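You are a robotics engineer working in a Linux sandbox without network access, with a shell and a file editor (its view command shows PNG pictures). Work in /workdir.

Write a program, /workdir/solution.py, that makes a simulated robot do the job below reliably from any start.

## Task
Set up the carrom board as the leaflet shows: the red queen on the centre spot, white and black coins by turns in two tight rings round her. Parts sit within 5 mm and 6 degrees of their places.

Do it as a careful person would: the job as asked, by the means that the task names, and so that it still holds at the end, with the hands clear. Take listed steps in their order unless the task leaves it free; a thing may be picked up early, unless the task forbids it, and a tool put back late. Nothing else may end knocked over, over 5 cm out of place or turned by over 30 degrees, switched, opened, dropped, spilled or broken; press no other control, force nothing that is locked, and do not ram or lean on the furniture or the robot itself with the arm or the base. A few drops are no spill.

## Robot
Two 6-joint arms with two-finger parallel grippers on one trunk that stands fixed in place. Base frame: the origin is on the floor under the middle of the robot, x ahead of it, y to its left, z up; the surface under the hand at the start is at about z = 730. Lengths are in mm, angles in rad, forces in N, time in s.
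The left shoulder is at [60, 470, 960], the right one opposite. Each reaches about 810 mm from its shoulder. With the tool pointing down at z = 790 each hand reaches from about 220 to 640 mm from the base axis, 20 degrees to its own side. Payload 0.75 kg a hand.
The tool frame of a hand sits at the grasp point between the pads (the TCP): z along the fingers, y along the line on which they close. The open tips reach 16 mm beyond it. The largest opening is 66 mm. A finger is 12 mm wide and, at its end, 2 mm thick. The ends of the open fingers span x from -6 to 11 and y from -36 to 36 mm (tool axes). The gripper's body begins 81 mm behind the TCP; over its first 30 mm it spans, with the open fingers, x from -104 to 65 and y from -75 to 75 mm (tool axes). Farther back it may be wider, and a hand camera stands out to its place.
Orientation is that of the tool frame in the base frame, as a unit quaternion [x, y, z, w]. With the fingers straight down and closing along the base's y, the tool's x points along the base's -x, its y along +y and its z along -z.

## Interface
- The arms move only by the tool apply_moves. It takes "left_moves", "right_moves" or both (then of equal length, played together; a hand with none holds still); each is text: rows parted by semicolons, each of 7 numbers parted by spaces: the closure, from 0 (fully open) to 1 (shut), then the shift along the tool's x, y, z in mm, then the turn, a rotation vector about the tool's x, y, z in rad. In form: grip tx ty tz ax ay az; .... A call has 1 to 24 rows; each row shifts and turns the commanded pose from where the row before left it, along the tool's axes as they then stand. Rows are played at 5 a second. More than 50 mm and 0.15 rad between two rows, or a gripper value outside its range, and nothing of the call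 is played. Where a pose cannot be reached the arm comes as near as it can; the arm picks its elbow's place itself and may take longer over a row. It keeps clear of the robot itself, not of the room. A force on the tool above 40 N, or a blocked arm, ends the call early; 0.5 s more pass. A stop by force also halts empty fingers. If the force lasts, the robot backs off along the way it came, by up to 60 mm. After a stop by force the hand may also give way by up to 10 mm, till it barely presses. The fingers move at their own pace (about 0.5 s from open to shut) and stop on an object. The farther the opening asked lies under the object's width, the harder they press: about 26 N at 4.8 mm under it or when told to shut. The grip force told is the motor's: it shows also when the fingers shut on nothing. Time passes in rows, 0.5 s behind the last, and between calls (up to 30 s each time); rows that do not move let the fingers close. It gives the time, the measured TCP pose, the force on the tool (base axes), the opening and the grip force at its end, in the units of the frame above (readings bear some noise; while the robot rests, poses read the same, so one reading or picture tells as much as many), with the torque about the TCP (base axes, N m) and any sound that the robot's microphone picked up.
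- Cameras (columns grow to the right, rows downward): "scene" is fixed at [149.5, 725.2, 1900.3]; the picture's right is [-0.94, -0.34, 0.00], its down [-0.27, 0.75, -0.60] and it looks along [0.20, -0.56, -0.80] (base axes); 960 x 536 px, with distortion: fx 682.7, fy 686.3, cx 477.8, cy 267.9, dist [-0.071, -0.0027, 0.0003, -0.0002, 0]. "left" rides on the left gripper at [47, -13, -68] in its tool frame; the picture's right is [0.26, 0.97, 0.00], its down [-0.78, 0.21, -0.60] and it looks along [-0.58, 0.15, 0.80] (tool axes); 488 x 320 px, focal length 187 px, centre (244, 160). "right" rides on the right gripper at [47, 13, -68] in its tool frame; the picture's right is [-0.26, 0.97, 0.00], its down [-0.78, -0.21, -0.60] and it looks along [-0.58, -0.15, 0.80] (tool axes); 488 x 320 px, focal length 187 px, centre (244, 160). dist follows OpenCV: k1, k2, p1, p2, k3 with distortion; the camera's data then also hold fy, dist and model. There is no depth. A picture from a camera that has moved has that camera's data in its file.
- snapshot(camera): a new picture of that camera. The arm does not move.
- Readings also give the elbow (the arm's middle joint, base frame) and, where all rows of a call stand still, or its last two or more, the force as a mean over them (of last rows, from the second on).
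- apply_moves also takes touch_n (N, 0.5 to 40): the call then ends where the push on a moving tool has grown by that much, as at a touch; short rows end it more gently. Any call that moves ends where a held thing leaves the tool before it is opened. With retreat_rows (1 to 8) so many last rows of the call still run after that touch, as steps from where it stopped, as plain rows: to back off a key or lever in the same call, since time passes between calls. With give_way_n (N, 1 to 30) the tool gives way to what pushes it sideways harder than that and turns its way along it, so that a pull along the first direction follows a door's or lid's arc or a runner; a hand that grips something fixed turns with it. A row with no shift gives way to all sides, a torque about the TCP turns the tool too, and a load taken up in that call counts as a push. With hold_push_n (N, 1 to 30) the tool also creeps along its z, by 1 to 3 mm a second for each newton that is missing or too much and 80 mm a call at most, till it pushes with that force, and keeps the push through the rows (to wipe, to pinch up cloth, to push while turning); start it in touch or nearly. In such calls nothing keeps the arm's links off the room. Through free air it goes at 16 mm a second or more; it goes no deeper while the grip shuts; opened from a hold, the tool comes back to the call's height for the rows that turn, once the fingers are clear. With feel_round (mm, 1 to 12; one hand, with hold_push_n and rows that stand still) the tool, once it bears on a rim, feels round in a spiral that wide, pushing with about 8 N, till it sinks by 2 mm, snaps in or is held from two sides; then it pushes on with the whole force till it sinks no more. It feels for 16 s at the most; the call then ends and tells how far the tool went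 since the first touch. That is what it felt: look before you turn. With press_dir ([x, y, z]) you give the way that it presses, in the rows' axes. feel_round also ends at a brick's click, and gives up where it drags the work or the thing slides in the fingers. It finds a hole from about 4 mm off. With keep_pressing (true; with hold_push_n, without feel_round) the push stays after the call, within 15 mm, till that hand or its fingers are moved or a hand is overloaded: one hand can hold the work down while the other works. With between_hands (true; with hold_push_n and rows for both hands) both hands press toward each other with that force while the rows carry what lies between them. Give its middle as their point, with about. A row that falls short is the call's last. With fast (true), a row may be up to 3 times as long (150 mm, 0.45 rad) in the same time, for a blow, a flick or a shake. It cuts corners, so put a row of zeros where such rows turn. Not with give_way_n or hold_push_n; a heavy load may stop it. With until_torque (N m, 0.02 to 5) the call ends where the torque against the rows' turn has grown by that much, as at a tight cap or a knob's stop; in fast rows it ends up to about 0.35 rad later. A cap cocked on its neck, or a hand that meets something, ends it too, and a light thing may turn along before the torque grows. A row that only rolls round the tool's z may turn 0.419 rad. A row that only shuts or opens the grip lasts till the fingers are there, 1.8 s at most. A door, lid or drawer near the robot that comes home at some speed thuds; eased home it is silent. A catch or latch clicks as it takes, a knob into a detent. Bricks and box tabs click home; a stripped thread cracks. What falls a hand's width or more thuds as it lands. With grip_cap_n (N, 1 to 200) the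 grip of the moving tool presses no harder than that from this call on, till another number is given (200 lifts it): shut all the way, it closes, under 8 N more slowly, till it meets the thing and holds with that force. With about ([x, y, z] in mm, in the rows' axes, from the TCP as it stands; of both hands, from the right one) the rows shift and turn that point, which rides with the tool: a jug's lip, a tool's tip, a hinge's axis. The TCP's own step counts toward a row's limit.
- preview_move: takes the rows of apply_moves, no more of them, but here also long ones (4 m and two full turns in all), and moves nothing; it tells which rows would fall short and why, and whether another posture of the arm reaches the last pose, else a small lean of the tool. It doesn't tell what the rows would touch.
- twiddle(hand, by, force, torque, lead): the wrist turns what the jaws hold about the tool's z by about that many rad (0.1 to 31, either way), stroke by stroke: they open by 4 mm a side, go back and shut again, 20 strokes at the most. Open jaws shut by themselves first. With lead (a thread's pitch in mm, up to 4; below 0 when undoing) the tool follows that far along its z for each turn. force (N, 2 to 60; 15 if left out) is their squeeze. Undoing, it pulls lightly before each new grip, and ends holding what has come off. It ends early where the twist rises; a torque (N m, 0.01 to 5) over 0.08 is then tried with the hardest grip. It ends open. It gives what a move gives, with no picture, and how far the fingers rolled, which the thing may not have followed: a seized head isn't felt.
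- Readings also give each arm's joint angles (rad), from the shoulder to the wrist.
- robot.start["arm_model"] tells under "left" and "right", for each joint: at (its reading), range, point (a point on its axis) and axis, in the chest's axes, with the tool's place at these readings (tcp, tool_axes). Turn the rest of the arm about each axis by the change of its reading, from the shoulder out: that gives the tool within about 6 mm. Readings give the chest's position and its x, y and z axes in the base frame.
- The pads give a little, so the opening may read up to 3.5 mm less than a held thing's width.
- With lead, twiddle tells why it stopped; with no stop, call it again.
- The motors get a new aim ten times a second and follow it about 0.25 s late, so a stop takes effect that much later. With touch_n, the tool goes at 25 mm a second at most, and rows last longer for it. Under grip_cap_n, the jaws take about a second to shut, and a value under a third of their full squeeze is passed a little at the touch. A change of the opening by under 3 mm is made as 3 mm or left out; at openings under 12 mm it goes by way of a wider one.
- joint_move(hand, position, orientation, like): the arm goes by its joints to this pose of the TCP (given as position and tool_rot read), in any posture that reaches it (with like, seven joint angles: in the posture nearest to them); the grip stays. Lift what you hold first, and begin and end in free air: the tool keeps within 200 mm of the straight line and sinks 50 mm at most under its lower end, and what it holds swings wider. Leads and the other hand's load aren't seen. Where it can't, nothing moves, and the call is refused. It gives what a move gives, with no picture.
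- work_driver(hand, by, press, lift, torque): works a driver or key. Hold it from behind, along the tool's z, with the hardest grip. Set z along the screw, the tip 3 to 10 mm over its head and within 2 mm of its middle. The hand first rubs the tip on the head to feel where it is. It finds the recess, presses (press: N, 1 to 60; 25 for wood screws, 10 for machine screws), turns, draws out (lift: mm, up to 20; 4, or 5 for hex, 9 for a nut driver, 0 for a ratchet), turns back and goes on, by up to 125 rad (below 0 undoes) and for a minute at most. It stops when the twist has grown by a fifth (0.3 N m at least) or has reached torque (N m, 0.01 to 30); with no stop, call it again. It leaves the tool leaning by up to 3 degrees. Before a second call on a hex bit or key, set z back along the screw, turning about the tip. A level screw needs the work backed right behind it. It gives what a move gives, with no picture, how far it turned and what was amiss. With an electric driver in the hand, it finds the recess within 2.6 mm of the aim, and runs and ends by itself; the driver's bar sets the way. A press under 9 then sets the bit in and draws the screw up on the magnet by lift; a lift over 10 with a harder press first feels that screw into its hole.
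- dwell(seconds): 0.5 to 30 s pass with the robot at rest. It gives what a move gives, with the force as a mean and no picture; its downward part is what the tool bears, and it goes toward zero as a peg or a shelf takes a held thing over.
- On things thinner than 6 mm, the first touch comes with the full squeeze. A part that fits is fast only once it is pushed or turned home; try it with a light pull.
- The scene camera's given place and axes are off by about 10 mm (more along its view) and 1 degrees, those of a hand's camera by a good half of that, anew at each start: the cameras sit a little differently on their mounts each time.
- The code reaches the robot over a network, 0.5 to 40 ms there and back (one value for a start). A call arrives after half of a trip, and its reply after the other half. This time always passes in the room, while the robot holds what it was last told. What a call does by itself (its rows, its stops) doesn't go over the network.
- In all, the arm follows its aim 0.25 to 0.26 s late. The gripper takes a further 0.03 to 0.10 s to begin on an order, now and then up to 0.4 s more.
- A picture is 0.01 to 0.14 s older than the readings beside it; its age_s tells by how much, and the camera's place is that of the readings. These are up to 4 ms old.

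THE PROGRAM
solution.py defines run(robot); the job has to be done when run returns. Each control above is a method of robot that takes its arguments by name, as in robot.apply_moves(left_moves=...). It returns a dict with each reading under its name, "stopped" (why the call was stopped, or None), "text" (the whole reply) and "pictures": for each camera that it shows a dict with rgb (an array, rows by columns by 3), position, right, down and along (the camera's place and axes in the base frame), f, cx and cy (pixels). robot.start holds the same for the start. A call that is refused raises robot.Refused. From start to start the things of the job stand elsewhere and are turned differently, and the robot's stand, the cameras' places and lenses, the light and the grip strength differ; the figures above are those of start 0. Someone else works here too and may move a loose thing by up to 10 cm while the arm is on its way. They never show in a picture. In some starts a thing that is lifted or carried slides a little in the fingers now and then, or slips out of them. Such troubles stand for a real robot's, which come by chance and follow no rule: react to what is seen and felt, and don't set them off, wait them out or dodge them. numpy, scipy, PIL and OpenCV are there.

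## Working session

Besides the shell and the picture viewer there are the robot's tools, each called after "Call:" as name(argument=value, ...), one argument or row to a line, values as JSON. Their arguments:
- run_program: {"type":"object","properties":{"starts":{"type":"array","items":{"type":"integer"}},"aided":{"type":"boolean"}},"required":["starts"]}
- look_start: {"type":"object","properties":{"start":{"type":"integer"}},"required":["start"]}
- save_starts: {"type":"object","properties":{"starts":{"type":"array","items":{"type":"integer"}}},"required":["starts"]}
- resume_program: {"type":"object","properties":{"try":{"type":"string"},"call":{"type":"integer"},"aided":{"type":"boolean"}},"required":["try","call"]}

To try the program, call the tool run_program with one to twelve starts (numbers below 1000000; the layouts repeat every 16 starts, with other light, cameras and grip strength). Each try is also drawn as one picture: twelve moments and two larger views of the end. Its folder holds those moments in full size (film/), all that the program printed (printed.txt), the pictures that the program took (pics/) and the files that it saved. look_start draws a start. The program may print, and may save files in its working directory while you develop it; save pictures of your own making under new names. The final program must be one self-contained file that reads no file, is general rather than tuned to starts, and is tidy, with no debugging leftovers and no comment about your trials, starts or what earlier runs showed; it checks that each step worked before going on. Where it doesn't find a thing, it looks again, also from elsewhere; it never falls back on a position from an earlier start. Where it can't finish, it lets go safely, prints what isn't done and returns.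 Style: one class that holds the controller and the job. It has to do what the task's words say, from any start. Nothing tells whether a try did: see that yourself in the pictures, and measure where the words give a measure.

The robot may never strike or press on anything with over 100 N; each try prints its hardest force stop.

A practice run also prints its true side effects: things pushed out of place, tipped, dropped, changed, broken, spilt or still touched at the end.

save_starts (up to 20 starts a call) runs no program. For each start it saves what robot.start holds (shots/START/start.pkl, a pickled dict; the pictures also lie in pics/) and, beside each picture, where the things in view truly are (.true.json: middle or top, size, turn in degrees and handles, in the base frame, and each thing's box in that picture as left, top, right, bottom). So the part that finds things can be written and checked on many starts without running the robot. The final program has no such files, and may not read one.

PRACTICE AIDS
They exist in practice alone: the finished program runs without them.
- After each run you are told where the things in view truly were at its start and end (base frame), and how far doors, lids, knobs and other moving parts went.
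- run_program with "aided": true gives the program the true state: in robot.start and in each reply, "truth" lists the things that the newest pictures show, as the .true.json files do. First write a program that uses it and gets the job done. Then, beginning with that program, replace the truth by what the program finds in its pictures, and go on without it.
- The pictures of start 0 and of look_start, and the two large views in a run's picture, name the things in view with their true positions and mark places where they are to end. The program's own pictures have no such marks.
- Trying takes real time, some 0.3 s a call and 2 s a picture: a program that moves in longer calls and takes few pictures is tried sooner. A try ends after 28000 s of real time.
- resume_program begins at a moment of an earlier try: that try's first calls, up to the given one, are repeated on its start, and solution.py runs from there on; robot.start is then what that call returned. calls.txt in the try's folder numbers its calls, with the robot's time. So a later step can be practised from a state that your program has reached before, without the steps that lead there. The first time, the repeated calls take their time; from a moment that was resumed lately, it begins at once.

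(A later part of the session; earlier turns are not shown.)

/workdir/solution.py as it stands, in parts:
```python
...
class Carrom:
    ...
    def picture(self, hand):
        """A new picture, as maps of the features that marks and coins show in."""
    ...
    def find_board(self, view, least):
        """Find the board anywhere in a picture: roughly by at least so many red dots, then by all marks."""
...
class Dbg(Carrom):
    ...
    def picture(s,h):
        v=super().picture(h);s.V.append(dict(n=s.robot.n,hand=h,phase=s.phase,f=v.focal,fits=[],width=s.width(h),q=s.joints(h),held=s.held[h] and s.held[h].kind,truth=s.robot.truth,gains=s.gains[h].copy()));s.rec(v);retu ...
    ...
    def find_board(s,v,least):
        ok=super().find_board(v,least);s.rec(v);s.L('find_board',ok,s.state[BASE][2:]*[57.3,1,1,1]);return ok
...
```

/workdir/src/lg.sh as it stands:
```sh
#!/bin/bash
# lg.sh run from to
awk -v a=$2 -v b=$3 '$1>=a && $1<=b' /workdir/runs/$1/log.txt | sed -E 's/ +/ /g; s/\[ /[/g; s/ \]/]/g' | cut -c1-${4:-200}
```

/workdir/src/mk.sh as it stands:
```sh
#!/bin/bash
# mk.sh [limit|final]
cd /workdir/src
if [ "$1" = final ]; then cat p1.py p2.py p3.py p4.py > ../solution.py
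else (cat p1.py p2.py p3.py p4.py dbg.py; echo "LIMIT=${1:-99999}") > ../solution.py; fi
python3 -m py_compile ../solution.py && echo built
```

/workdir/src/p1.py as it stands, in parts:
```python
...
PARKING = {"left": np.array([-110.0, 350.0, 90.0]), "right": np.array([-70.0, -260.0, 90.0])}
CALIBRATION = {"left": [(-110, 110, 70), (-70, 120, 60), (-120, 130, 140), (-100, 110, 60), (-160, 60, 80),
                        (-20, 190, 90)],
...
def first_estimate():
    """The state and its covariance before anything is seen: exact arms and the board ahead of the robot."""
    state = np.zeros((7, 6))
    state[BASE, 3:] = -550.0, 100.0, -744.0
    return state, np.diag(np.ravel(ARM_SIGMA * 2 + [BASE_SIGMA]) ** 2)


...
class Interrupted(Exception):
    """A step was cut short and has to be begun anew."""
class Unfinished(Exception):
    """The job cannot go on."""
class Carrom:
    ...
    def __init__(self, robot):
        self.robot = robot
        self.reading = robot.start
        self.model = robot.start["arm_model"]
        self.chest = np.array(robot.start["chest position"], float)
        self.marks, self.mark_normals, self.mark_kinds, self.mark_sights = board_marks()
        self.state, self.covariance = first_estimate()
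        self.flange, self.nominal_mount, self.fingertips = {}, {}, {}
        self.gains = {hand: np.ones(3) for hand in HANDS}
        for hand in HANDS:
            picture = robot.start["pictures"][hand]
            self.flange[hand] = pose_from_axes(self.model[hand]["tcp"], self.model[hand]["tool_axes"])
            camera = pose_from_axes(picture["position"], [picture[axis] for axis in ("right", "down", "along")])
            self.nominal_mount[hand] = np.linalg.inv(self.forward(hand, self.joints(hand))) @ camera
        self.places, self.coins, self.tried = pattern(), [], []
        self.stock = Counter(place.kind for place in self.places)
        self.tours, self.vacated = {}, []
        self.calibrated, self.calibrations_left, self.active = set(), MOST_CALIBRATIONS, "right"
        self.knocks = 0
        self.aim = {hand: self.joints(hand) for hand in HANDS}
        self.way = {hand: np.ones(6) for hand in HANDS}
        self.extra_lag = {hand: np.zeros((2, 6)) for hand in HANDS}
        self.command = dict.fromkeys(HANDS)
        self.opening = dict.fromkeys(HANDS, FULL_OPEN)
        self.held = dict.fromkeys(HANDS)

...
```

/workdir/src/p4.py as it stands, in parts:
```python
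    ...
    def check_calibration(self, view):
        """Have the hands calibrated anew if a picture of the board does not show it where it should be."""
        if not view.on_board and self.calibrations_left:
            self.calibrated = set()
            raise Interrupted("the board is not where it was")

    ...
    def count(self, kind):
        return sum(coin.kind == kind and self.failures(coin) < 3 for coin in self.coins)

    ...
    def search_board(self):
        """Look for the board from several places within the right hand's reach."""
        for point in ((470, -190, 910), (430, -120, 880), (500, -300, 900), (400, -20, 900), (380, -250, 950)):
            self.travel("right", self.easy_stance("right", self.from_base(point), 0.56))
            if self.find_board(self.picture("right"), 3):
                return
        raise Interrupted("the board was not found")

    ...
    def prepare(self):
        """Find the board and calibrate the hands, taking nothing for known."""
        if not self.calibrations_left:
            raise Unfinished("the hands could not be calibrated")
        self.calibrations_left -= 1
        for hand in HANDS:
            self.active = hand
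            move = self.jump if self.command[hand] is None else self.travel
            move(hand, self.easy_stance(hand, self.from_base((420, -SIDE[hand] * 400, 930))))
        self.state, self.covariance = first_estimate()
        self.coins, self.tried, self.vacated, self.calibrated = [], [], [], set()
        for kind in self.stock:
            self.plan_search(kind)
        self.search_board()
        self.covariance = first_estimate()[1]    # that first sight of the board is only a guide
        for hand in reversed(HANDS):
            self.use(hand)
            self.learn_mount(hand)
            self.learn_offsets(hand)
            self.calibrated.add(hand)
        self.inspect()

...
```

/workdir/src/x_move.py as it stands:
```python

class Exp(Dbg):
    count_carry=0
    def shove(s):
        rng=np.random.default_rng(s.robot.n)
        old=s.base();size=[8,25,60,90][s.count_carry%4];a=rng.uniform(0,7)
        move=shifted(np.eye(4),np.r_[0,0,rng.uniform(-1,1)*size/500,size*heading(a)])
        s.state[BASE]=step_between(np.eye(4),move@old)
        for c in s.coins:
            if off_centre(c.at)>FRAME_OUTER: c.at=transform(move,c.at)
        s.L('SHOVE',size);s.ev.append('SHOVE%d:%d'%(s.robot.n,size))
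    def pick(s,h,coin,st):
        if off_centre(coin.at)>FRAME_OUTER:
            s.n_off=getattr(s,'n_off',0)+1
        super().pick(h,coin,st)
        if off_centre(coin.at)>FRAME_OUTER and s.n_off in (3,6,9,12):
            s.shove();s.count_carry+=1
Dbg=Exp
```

View /workdir/tmp/a.png

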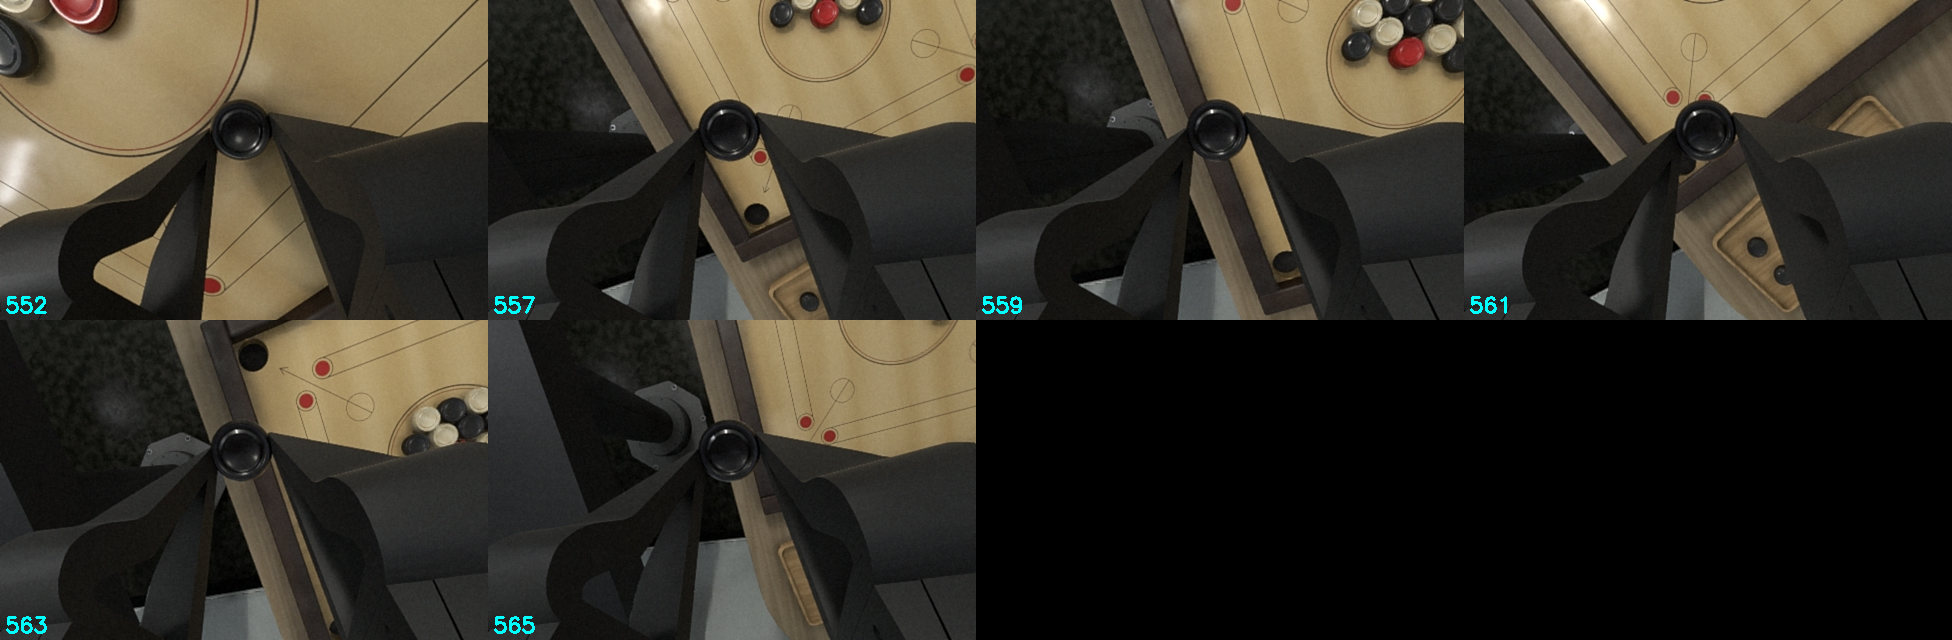

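```bash
cd /workdir/src && cp p1.py old/p1_044.py && cp p4.py old/p4_044.py && cat ed.py && python3 - <<'E'
import re
p1=open('p1.py').read();p4=open('p4.py').read()
def sub(s,a,b):
    assert s.count(a)==1,a
    return s.replace(a,b)
p1=sub(p1,'''CALIBRATION = {"left"''','''BOARD_LOOKOUTS = [(470, -190, 910), (430, -120, 880), (540, -230, 980), (470, -80, 980), (500, -300, 900),
                  (400, -20, 900), (380, -250, 950)]    # base frame
CALIBRATION = {"left"''')
p1=sub(p1,'''        self.state, self.covariance = first_estimate()
''','''        self.state, self.covariance = self.last_trusted = first_estimate()
''')
p4=sub(p4,'''        for point in ((470, -190, 910), (430, -120, 880), (500, -300, 900), (400, -20, 900), (380, -250, 950)):
''','''        for dots, point in product((3, 2), BOARD_LOOKOUTS):
''')
p4=sub(p4,'''self.find_board(self.picture("right"), 3):''','''self.find_board(self.picture("right"), dots):''')
p4=sub(p4,'''            self.calibrated = set()
            raise Interrupted("the board is not where it was")''','''            self.calibrated, self.last_trusted = set(), (self.state, self.covariance)
            raise Interrupted("the board is not where it was")''')
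p4=sub(p4,'''        if not self.calibrations_left:
            raise Unfinished("the hands could not be calibrated")''','''        if not self.calibrations_left:
            self.state, self.covariance = self.last_trusted    # good enough to set a held coin down
            raise Unfinished("the hands could not be calibrated")''')
open('p1.py','w').write(p1);open('p4.py','w').write(p4)
E
grep -n "self.state\[.*\] *=\|self.covariance\[.*\] *=" p*.py
./mk.sh 2500 && cat x_move.py >> ../solution.py && python3 -m py_compile ../solution.py
```

```text
def sub(f,*pairs):
    s=open(f).read()
    for a,b in pairs:
        assert s.count(a)==1,(f,a,s.count(a))
        s=s.replace(a,b)
    open(f,'w').write(s)
def cut(f,a,b,new):
    s=open(f).read();assert s.count(a)==1,(a,s.count(a));i=s.index(a);j=s.index(b,i+1) if b else len(s)
    open(f,'w').write(s[:i]+new+s[j:])
p3.py:111:        self.state[PLAY[hand]] = self.covariance[rows] = self.covariance[:, rows] = 0
built
```

Call:
run_program(
  starts=[281,280,297],
)

```text
start 281: the program ran to its end; ended at 1205 s after 922 calls; force stops 1, the hardest at 40 N; side effects: none; picture: runs/045_start281/film.png
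truly, at the start (base frame, mm): carrom board middle [638.0, -97.0, 744.0], turned -90.0 degrees; red queen middle [665.0, 313.0, 740.0], turned -12.0 degrees; white carrom coin middle [455.0, 295.0, 740.0], turned -12.0 degrees; white carrom coin middle [505.0, 288.0, 740.0], turned -12.0 degrees; white carrom coin middle [556.0, 275.0, 740.0], turned -12.0 degrees; white carrom coin middle [603.0, 267.0, 740.0], turned -12.0 degrees; white carrom coin middle [654.0, 253.0, 740.0], turned -12.0 degrees; white carrom coin middle [469.0, 355.0, 740.0], turned -12.0 degrees; white carrom coin middle [519.0, 343.0, 740.0], turned -12.0 degrees; white carrom coin middle [566.0, 332.0, 740.0], turned -12.0 degrees; white carrom coin middle [617.0, 324.0, 740.0], turned -12.0 degrees; black carrom coin middle [452.0, -516.0, 740.0], turned 8.0 degrees; black carrom coin middle [506.0, -506.0, 740.0], turned 8.0 degrees; black carrom coin middle [555.0, -498.0, 740.0], turned 8.0 degrees; black carrom coin middle [602.0, -489.0, 740.0], turned 8.0 degrees; black carrom coin middle [652.0, -484.0, 740.0], turned 8.0 degrees
truly, at the end (base frame, mm): carrom board middle [640.0, -95.0, 744.0], turned -90.0 degrees; red queen middle [641.0, -96.0, 748.0], turned -47.0 degrees; white carrom coin middle [672.0, -149.0, 748.0], turned -23.0 degrees; white carrom coin middle [610.0, -149.0, 748.0], turned -23.0 degrees; white carrom coin middle [626.0, -70.0, 748.0], turned -38.0 degrees; white carrom coin middle [610.0, -42.0, 748.0], turned -42.0 degrees; white carrom coin middle [671.0, -42.0, 748.0], turned -60.0 degrees; white carrom coin middle [578.0, -96.0, 748.0], turned 10.0 degrees; white carrom coin middle [625.0, -121.0, 748.0], turned -36.0 degrees; white carrom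 coin middle [672.0, -96.0, 748.0], turned -53.0 degrees; white carrom coin middle [704.0, -94.0, 748.0], turned -73.0 degrees; black carrom coin middle [609.0, -96.0, 748.0], turned 26.0 degrees; black carrom coin middle [687.0, -122.0, 748.0], turned 19.0 degrees; black carrom coin middle [641.0, -150.0, 748.0], turned 39.0 degrees; black carrom coin middle [594.0, -123.0, 748.0], turned 39.0 degrees; black carrom coin middle [688.0, -68.0, 748.0], turned 38.0 degrees
Beginning anew: the board is not where it was.
Beginning anew: the board is not where it was.
Beginning anew: the board is not where it was.
Beginning anew: the left arm: stopped in row 1 (left hand): the force on the tool passed its limit at 40 N (the readings are from after the stop); the commanded pose is now the measured one.
The board is set up; no coin is more than 2.6 mm off.
calls 922 real 944 err w0.4 b1.5 b0.2 b2.6 w2.4 w0.3 w1.5 w1.3 r0.5 b1.0 b1.4 b0.9 b0.6 w0.9 w0.8 w1.4 b1.3 b1.8 w0.8 | search52 search58 SHOVE148:8 drag200 SHOVE264:25 recover266 search301 search304 SHOVE435:60 recover438 search471 search474 SHOVE564:90 recover567 18

start 280: the program ran to its end; ended at 1076 s after 811 calls; force stops 0; side effects: none; picture: runs/045_start280/film.png
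truly, at the start (base frame, mm): carrom board middle [588.0, -147.0, 744.0], turned -90.0 degrees; red queen middle [594.0, 253.0, 740.0], turned -6.0 degrees; white carrom coin middle [388.0, 210.0, 740.0], turned -6.0 degrees; white carrom coin middle [438.0, 209.0, 740.0], turned -6.0 degrees; white carrom coin middle [491.0, 203.0, 740.0], turned -6.0 degrees; white carrom coin middle [538.0, 201.0, 740.0], turned -6.0 degrees; white carrom coin middle [591.0, 192.0, 740.0], turned -6.0 degrees; white carrom coin middle [395.0, 271.0, 740.0], turned -6.0 degrees; white carrom coin middle [446.0, 266.0, 740.0], turned -6.0 degrees; white carrom coin middle [494.0, 260.0, 740.0], turned -6.0 degrees; white carrom coin middle [546.0, 258.0, 740.0], turned -6.0 degrees; black carrom coin middle [373.0, -541.0, 740.0], turned 2.0 degrees; black carrom coin middle [428.0, -537.0, 740.0], turned 2.0 degrees; black carrom coin middle [478.0, -535.0, 740.0], turned 2.0 degrees; black carrom coin middle [526.0, -531.0, 740.0], turned 2.0 degrees; black carrom coin middle [575.0, -531.0, 740.0], turned 2.0 degrees
truly, at the end (base frame, mm): carrom board middle [589.0, -146.0, 744.0], turned -90.0 degrees; red queen middle [588.0, -146.0, 748.0], turned -44.0 degrees; white carrom coin middle [559.0, -200.0, 748.0], turned -8.0 degrees; white carrom coin middle [527.0, -147.0, 748.0], turned -21.0 degrees; white carrom coin middle [620.0, -146.0, 748.0], turned -27.0 degrees; white carrom coin middle [559.0, -92.0, 748.0], turned -36.0 degrees; white carrom coin middle [622.0, -92.0, 748.0], turned -43.0 degrees; white carrom coin middle [620.0, -199.0, 748.0], turned -14.0 degrees; white carrom coin middle [574.0, -173.0, 748.0], turned -22.0 degrees; white carrom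 coin middle [574.0, -119.0, 748.0], turned -30.0 degrees; white carrom coin middle [651.0, -146.0, 748.0], turned -38.0 degrees; black carrom coin middle [589.0, -199.0, 748.0], turned 23.0 degrees; black carrom coin middle [558.0, -145.0, 748.0], turned 22.0 degrees; black carrom coin middle [636.0, -173.0, 748.0], turned 31.0 degrees; black carrom coin middle [589.0, -93.0, 748.0], turned 31.0 degrees; black carrom coin middle [637.0, -120.0, 748.0], turned 34.0 degrees
Beginning anew: the board is not where it was.
Beginning anew: the board is not where it was.
Beginning anew: the board is not where it was.
The board is set up; no coin is more than 2.2 mm off.
calls 811 real 835 err w2.2 b1.1 b0.6 b0.2 w0.5 w1.0 w0.7 w0.2 r1.3 b0.9 b1.5 b1.0 b0.9 w0.0 w1.1 w0.2 b0.0 b0.8 w0.7 | search52 search54 SHOVE138:8 SHOVE229:25 recover232 search265 search268 SHOVE390:60 recover392 search425 search428 SHOVE512:90 recover514 search553 15

start 297: the program ran to its end; ended at 1189 s after 902 calls; force stops 0; side effects: none; picture: runs/045_start297/film.png
truly, at the start (base frame, mm): carrom board middle [638.0, -97.0, 744.0], turned -90.0 degrees; red queen middle [665.0, 313.0, 740.0], turned -12.0 degrees; white carrom coin middle [455.0, 295.0, 740.0], turned -12.0 degrees; white carrom coin middle [505.0, 288.0, 740.0], turned -12.0 degrees; white carrom coin middle [556.0, 275.0, 740.0], turned -12.0 degrees; white carrom coin middle [603.0, 267.0, 740.0], turned -12.0 degrees; white carrom coin middle [654.0, 253.0, 740.0], turned -12.0 degrees; white carrom coin middle [469.0, 355.0, 740.0], turned -12.0 degrees; white carrom coin middle [519.0, 343.0, 740.0], turned -12.0 degrees; white carrom coin middle [566.0, 332.0, 740.0], turned -12.0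 degrees; white carrom coin middle [617.0, 324.0, 740.0], turned -12.0 degrees; black carrom coin middle [452.0, -516.0, 740.0], turned 8.0 degrees; black carrom coin middle [506.0, -506.0, 740.0], turned 8.0 degrees; black carrom coin middle [555.0, -498.0, 740.0], turned 8.0 degrees; black carrom coin middle [602.0, -489.0, 740.0], turned 8.0 degrees; black carrom coin middle [652.0, -484.0, 740.0], turned 8.0 degrees
truly, at the end (base frame, mm): carrom board middle [640.0, -96.0, 744.0], turned -90.0 degrees; red queen middle [640.0, -96.0, 748.0], turned -59.0 degrees; white carrom coin middle [673.0, -148.0, 748.0], turned -29.0 degrees; white carrom coin middle [608.0, -148.0, 748.0], turned -28.0 degrees; white carrom coin middle [671.0, -43.0, 748.0], turned -62.0 degrees; white carrom coin middle [623.0, -123.0, 748.0], turned -37.0 degrees; white carrom coin middle [671.0, -96.0, 748.0], turned -49.0 degrees; white carrom coin middle [702.0, -95.0, 748.0], turned -66.0 degrees; black carrom coin middle [656.0, -121.0, 748.0], turned 23.0 degrees; black carrom coin middle [687.0, -69.0, 748.0], turned 18.0 degrees; black carrom coin middle [640.0, -148.0, 748.0], turned 46.0 degrees; black carrom coin middle [687.0, -122.0, 748.0], turned 9.0 degrees; white coin tray middle [561.0, 304.0, 737.0], turned -13.0 degrees; black coin tray middle [549.0, -470.0, 737.0], turned 8.0 degrees
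Beginning anew: the board is not where it was.
Beginning anew: the board is not where it was.
Beginning anew: the board is not where it was.
The board is set up; no coin is more than 2.4 mm off.
calls 902 real 919 err w0.9 b0.8 b0.8 b1.2 w1.7 w0.6 w0.7 w1.0 r0.3 b1.2 b0.3 b0.2 b1.5 w1.2 w1.2 w2.4 b1.5 b1.6 w1.5 | search52 search54 SHOVE148:8 SHOVE250:25 recover252 search287 search290 SHOVE421:60 recover425 search458 search461 SHOVE549:90 recover551 search587 17
```

```bash
cd /workdir/src && n=$(grep STOP /workdir/runs/045_start281/log.txt | head -1 | cut -d' ' -f1); echo $n; ./lg.sh 045_start281 $((n-16)) $((n+22)) 170
```

```text
734
718 drive r 4 goal [-30. -52. 0.] err [0.8 -1.9 0.8] dq [22 5 0 0 -87 0] lag [5 -3 -6 5 -10 -1]
719 look 1 heel [-29.6 -53.4 0.7] [60.1 18.5] corr [-0.4 0.6 -0.2]
719 coin [-17.3 -31.5 0.2] rel [25.1 0.3 -0.5] sup 0.72
720 drive r 4 goal [-28.1 -49.4 0.] err [-0.5 -0.8 -1.] dq [5 3 0 0 -18 0] lag [4 -5 -7 3 -7 4]
721 look 1 heel [-28.7 -50.1 -1.4] [60.3 19.2] corr [-0.1 0.1 -0.5]
721 coin [-16.6 -27.9 0.1] rel [25.2 0.5 1.5] sup 0.78
722 drive r 2 goal [-27.5 -48.8 -1.] err [0.6 1.8 2.9] dq [1 0 0 0 -8 0] lag [1 -8 -4 7 -11 -1]
723 look 1 heel [-26.7 -47.6 1.6] [60.3 19.5] corr [0.1 -0.5 -0.3]
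723 coin [-15.1 -25.5 0.1] rel [25. 0.8 -1.5] sup 0.77
724 drive r 8 goal [-39.1 -69.3 31.6] err [-1.2 0.3 0.9] dq [-27 -59 0 0 158 0] lag [-4 -45 -6 7 -4 -4]
725 drive r 4 goal [-16.8 -20.8 89.8] err [0.3 -0.4 0.5] dq [59 -27 -106 -30 -70 213] lag [2 -9 -14 4 -9 -1]
726 look 1 heel [-16.2 -21.7 90.3] [51.8 24.1] corr [0.3 -0.5 0.1]
726 seen r0.4,-0.1,0(1.0) w-14.9,-25.8,-0(0.9) w-14.2,26.0,0(0.8) w-30.4,53.5,0(0.8) w63.5,1.4,-0(0.7) w32.1,-0.9,0(0.7) w30.9,53.8,0(0.7) b15.8,-26.2,0(0.6) b-31.0,-0.8,
726 STATE w0.4 b1.5 b0.3 b2.6 w2.3 w0.4 w1.6 w1.4 r0.4 b1.2 b1.3 b0.9 b0.6 w0.9 - - - - - | loose bbwww
726 PICK left white [-163.1 454.5 -8.6] [-56.1 18.9] t 952.9 755
727 drive r 12 goal [-70. -260. 90.] err [-0.2 0.1 0.5] dq [-361 -487 894 74 -284 -297] lag [-5 -39 3 14 -11 -15]
728 drive l 10 goal [-171.7 467.4 21.4] err [0.9 1.2 0.5] dq [-228 -87 486 305 -336 -551] lag [10 -3 0 5 -8 2]
729 look 0 heel [-170.8 468.6 21.9] [-55.1 20.5] corr [0. 0. 0.]
729 coin [-164.7 455.2 -7.1] rel [14.5 -2.7 -29.1] sup 0.90
730 drive l 3 goal [-170.6 463.9 3.9] err [2.4 -0.4 1.1] dq [11 60 -30 0 0 0] lag [7 -3 -15 -2 2 8]
731 look 0 heel [-168.2 463.5 5.] [-55.7 19.7] corr [0. 0. 0.]
731 coin [-164.3 454.7 -5.9] rel [9.5 -1.8 -10.9] sup 0.88
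732 drive l 2 goal [-167.8 459.9 -6.9] err [-0.8 0.9 1.3] dq [8 40 -22 0 0 0] lag [8 -1 -16 0 -1 9]
733 look 0 heel [-168.7 460.8 -5.5] [-56.2 18.9] corr [0. 0. 0.]
733 coin [-164.9 454.7 -6.8] rel [7.1 -0.3 -1.2] sup 0.92
734 STOP the left arm: stopped in row 1 (left hand): the force on the tool passed its limit at 40 N [-166.2 460. -4.2]
734 RECOVER
738 drive l 5 goal [-179.9 470. 110.] err [-0.4 -2.5 1.8] dq [-245 -306 404 112 -34 -372] lag [-3 -32 2 2 1 -4]
739 look 0 heel [-180.2 467.5 111.8] [-58. 19.1] corr [0. 0. 0.]
739 seen w-132.0,459.3,-6(0.7) w-177.8,394.5,-10(0.6)
740 drive r 12 goal [-16.8 -20.8 89.8] err [-0.3 -0.3 -2.9] dq [362 482 -894 -70 280 293] lag [3 -9 -15 -1 7 5]
741 look 1 heel [-16.8 -22. 86.9] [51.9 24.2] corr [0.4 -0.9 0.1]
741 seen w-30.6,53.6,0(0.9) r0.4,-0.1,0(0.9) w-14.1,25.9,0(0.9) w-14.9,-25.8,-0(0.8) w32.1,-0.9,0(0.8) w63.5,1.6,0(0.7) w31.0,53.8,0(0.7) b-30.9,-0.8,-0(0.7) b15.8,-26.3,
741 STATE w0.5 b1.5 b0.2 b2.6 w2.5 w0.3 w1.6 w1.5 r0.4 b1.0 b1.3 b0.8 b0.5 w1.0 - - - - - | loose bbwww
741 PICK left white [-132. 459.3 -6.2] [-49.9 18.9] t 970.9 768
742 drive r 12 goal [-70. -260. 90.] err [0.3 2.3 -2.1] dq [-360 -484 876 69 -269 -290] lag [-6 -45 3 1 -3 -2]
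743 drive l 8 goal [-142. 471.1 23.8] err [2.2 -1.1 1.] dq [-1 263 -42 109 -276 -6] lag [2 -2 3 14 -6 -12]
744 look 0 heel [-139.8 470.1 24.9] [-49.1 20.4] corr [0. 0. 0.]
744 coin [-131.6 458.6 -6.5] rel [14. -1.3 -31.4] sup 0.85
745 drive l 3 goal [-138.4 466.7 4.5] err [1.8 -1.4 1.9] dq [7 65 -35 0 0 0] lag [3 -1 -15 2 -2 0]
746 look 0 heel [-136.6 465.2 6.4] [-49.7 19.5] corr [0. 0. 0.]
746 coin [-132.1 458.2 -6.3] rel [8.2 -1.2 -12.6] sup 0.98
747 drive l 3 goal [-136. 462.8 -7.3] err [0.2 -0.1 1.4] dq [5 43 -24 0 0 0] lag [2 0 -15 2 0 1]
748 look 0 heel [-135.8 462.7 -5.8] [-50. 18.9] corr [0. 0. 0.]
748 coin [-131.9 458.2 -6.3] rel [6. 0.1 -0.5] sup 0.85
749 opening l 0.0 28.8 27.9
750 drive l 8 goal [-137.5 465.3 12.6] err [1.3 -1.2 -0.] dq [-6 -60 37 0 0 0] lag [-4 -38 2 9 0 -12]
750 ASIDE left
752 drive l 25 goal [-140. 102.7 10.] err [-3. -1.2 -3.2] dq [639 588 -1189 -328 558 673] lag [-2 -7 -18 8 2 -8]
753 look 1 heel [-142.1 100.9 7.7] [-67.1 17.1] corr [0.9 -0.6 0.8]
754 drive l 2 goal [-137.3 96.2 0.] err [-0.1 -1.6 1.8] dq [1 16 0 0 -48 0] lag [0 -3 -7 1 -5 -4]
755 drive l 1 goal [-137.3 96.2 0.] err [-0.5 -1.7 1.5] dq [-2 3 0 0 3 0] lag [-3 -2 -6 -1 4 -1]
756 drive l 1 goal [-137.3 96.2 0.] err [0.1 -1. 1.8] dq [-2 2 0 0 2 0] lag [-3 0 -5 -3 3 -1]
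```

```bash
cd /workdir/runs/045_start281 && ls; sed -n '729,736p' calls.txt | cut -c1-260; cd /workdir/src; python3 pic.py 045_start281 m 729-739
```

```text
calls.txt
film
film.png
log.txt
pics
printed.txt
solution.py
views.pkl
729 959.0 s snapshot
730 960.4 s apply_moves
731 960.4 s snapshot
732 961.6 s apply_moves
733 961.6 s snapshot
734 962.5 s apply_moves
735 963.8 s apply_moves
736 965.0 s joint_move
```

View /workdir/tmp/a.png

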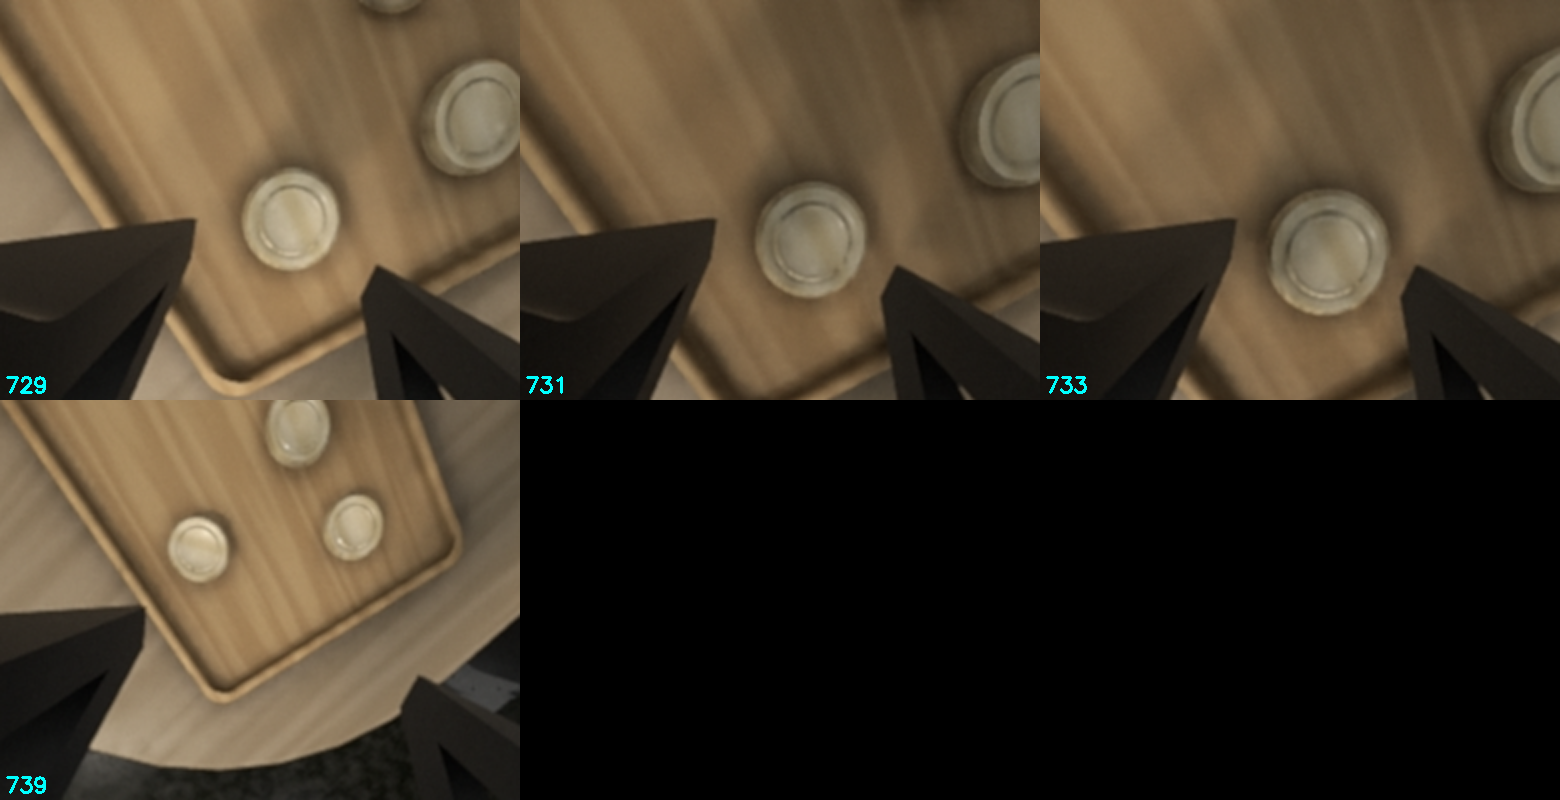

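```bash
cd /workdir && cat > solution.py <<'E'
import numpy as np
def show(t,r):
    print(t,r['left_position'],r['left_contact_force'],r['left_torque'],r['left_grip_width'],r['left_grip_force'],r['left_joint angles'],r.get('stopped'))
def run(robot):
    show('start',robot.start)
    g=1-44/66
    show('still',robot.apply_moves(left_moves=f'{g} 0 0 0 0 0 0;{g} 0 0 0 0 0 0'))
    r=robot.apply_moves(left_moves='1 0 0 0 0 0 0;1 0 0 0 0 0 0');show('shut',r);print(r['text'][:700])
    show('dwell',robot.dwell(seconds=1))
E
```

```text
(no output)
```

Call:
resume_program(
  try="045_start281",
  call=732,
)

```text
start 281: the program ran to its end; ended at 965 s after 3 calls; force stops 0; side effects: carrom white5 is still touched; picture: runs/046_start281/film.png
truly, at the start (base frame, mm): carrom board middle [638.0, -97.0, 744.0], turned -90.0 degrees; red queen middle [665.0, 313.0, 740.0], turned -12.0 degrees; white carrom coin middle [455.0, 295.0, 740.0], turned -12.0 degrees; white carrom coin middle [505.0, 288.0, 740.0], turned -12.0 degrees; white carrom coin middle [556.0, 275.0, 740.0], turned -12.0 degrees; white carrom coin middle [603.0, 267.0, 740.0], turned -12.0 degrees; white carrom coin middle [654.0, 253.0, 740.0], turned -12.0 degrees; white carrom coin middle [469.0, 355.0, 740.0], turned -12.0 degrees; white carrom coin middle [519.0, 343.0, 740.0], turned -12.0 degrees; white carrom coin middle [566.0, 332.0, 740.0], turned -12.0 degrees; white carrom coin middle [617.0, 324.0, 740.0], turned -12.0 degrees; black carrom coin middle [452.0, -516.0, 740.0], turned 8.0 degrees; black carrom coin middle [506.0, -506.0, 740.0], turned 8.0 degrees; black carrom coin middle [555.0, -498.0, 740.0], turned 8.0 degrees; black carrom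 coin middle [602.0, -489.0, 740.0], turned 8.0 degrees; black carrom coin middle [652.0, -484.0, 740.0], turned 8.0 degrees
truly, at the end (base frame, mm): carrom board middle [640.0, -95.0, 744.0], turned -90.0 degrees; red queen middle [641.0, -96.0, 748.0], turned -47.0 degrees; white carrom coin middle [455.0, 295.0, 740.0], turned -13.0 degrees; white carrom coin middle [505.0, 288.0, 740.0], turned -13.0 degrees; white carrom coin middle [626.0, -70.0, 748.0], turned -38.0 degrees; white carrom coin middle [610.0, -42.0, 748.0], turned -42.0 degrees; white carrom coin middle [671.0, -42.0, 748.0], turned -60.0 degrees; white carrom coin middle [625.0, -121.0, 748.0], turned -36.0 degrees; white carrom coin middle [672.0, -96.0, 748.0], turned -53.0 degrees; white carrom coin middle [703.0, -94.0, 748.0], turned -73.0 degrees; black carrom coin middle [609.0, -96.0, 748.0], turned 26.0 degrees; black carrom coin middle [687.0, -123.0, 748.0], turned 19.0 degrees; black carrom coin middle [555.0, -498.0, 740.0], turned 8.0 degrees; black carrom coin middle [603.0, -489.0, 740.0], turned 8.0 degrees; black carrom coin middle [688.0, -68.0, 748.0], turned 38.0 degrees; black carrom coin middle [656.0, -121.0, 748.0], turned 19.0 degrees
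start [464.6, 366.6, 757.9] [-13.4, 1.6, 5.2] [0.01, -0.08, 0.05] 43.6 0.1 [0.138, 0.51, 0.0, 2.023, 0.581, 0.442, 1.765] None
still [464.9, 366.5, 758.0] [-12.2, 1.8, 4.6] [0.0, -0.11, 0.06] 43.6 0.1 [0.138, 0.51, 0.0, 2.021, 0.581, 0.442, 1.765] None
shut [465.1, 366.4, 757.9] [-12.4, 1.7, 5.0] [0.09, -0.29, 0.08] 28.4 27.9 [0.138, 0.511, 0.0, 2.021, 0.581, 0.442, 1.765] None
clock: 963.6
left_position: [465.1, 366.4, 757.9]
left_tool_rot: [0.864, -0.475, 0.149, 0.07]
left_contact_force: [-12.4, 1.7, 5.0]
left_mean force: [-12.36, 1.69, 4.39]
left_torque: [0.09, -0.29, 0.08]
left_grip_width: 28.4
left_grip_force: 27.9
left_joint angles: [0.138, 0.511, 0.0, 2.021, 0.581, 0.442, 1.765]
left_elbow: [257.0, 443.1, 1192.9]
right_position: [569.9, -362.3, 856.9]
right_tool_rot: [0.94, 0.29, 0.162, -0.083]
right_contact_force: [11.9, 2.0, -3.8]
right_mean force: [12.0, 1.79, -3.91]
right_torque: [0.06, 0.25, 0.02]
right_grip_width: 65.6
right_grip_force: 0.1
right_joint angles: [0.126, 0.522, 0.0, 1.562, 0.311, 0.787, 2.477]
right_elbow: [259.1, -444.9, 1191.0]
left joi
dwell [465.9, 366.1, 758.0] [-10.5, 0.7, 3.0] [0.12, -0.23, 0.05] 28.4 28.3 [0.138, 0.511, 0.0, 2.019, 0.581, 0.442, 1.765] None
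```

```bash
cd /workdir && cat > solution.py <<'E'
import numpy as np
def show(t,r):
    print(t,r['left_position'],r['left_contact_force'],r['left_torque'],r['left_grip_width'],r['left_grip_force'],r['left_joint angles'],r.get('stopped'))
def run(robot):
    show('start',robot.start)
    r=robot.apply_moves(left_moves='1 0 0 0 0 0 0;1 0 0 0 0 0 0');show('shut',r);print([l for l in r['text'].split('\n') if ':' not in l[:22]])
    robot.snapshot(camera='left')
    show('dwell',robot.dwell(seconds=1))
E
```

```text
(no output)
```

Call:
resume_program(
  try="045_start281",
  call=732,
)

```text
start 281: the program ran to its end; ended at 964 s after 3 calls; force stops 0; side effects: carrom white5 is still touched; picture: runs/047_start281/film.png
truly, at the start (base frame, mm): carrom board middle [638.0, -97.0, 744.0], turned -90.0 degrees; red queen middle [665.0, 313.0, 740.0], turned -12.0 degrees; white carrom coin middle [455.0, 295.0, 740.0], turned -12.0 degrees; white carrom coin middle [505.0, 288.0, 740.0], turned -12.0 degrees; white carrom coin middle [556.0, 275.0, 740.0], turned -12.0 degrees; white carrom coin middle [603.0, 267.0, 740.0], turned -12.0 degrees; white carrom coin middle [654.0, 253.0, 740.0], turned -12.0 degrees; white carrom coin middle [469.0, 355.0, 740.0], turned -12.0 degrees; white carrom coin middle [519.0, 343.0, 740.0], turned -12.0 degrees; white carrom coin middle [566.0, 332.0, 740.0], turned -12.0 degrees; white carrom coin middle [617.0, 324.0, 740.0], turned -12.0 degrees; black carrom coin middle [452.0, -516.0, 740.0], turned 8.0 degrees; black carrom coin middle [506.0, -506.0, 740.0], turned 8.0 degrees; black carrom coin middle [555.0, -498.0, 740.0], turned 8.0 degrees; black carrom coin middle [602.0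, -489.0, 740.0], turned 8.0 degrees; black carrom coin middle [652.0, -484.0, 740.0], turned 8.0 degrees
truly, at the end (base frame, mm): carrom board middle [640.0, -95.0, 744.0], turned -90.0 degrees; red queen middle [641.0, -96.0, 748.0], turned -47.0 degrees; white carrom coin middle [455.0, 295.0, 740.0], turned -13.0 degrees; white carrom coin middle [505.0, 288.0, 740.0], turned -13.0 degrees; white carrom coin middle [626.0, -70.0, 748.0], turned -38.0 degrees; white carrom coin middle [610.0, -42.0, 748.0], turned -42.0 degrees; white carrom coin middle [671.0, -42.0, 748.0], turned -60.0 degrees; white carrom coin middle [471.0, 355.0, 741.0], turned -16.0 degrees; white carrom coin middle [625.0, -121.0, 748.0], turned -36.0 degrees; white carrom coin middle [672.0, -96.0, 748.0], turned -53.0 degrees; white carrom coin middle [703.0, -94.0, 748.0], turned -73.0 degrees; black carrom coin middle [609.0, -96.0, 748.0], turned 26.0 degrees; black carrom coin middle [687.0, -123.0, 748.0], turned 19.0 degrees; black carrom coin middle [555.0, -498.0, 740.0], turned 8.0 degrees; black carrom coin middle [603.0, -489.0, 740.0], turned 8.0 degrees; black carrom coin middle [688.0, -68.0, 748.0], turned 38.0 degrees
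start [464.6, 366.6, 757.9] [-13.4, 1.6, 5.2] [0.01, -0.08, 0.05] 43.6 0.1 [0.138, 0.51, 0.0, 2.023, 0.581, 0.442, 1.765] None
shut [465.3, 366.0, 757.7] [-12.6, 2.0, 4.5] [0.08, -0.27, 0.11] 28.8 28.1 [0.138, 0.511, 0.0, 2.018, 0.581, 0.443, 1.765] None
["left joints allow a turn about the tool's z of: [4.712, -1.222]"]
dwell [465.7, 365.9, 757.8] [-10.2, 1.2, 4.5] [0.1, -0.28, 0.07] 28.8 27.9 [0.138, 0.513, 0.0, 2.018, 0.581, 0.443, 1.765] None
```

```bash
cd /workdir/src && ./mk.sh 2500 && cat x_drop2.py >> ../solution.py && python3 -m py_compile ../solution.py
```

```text
built
```

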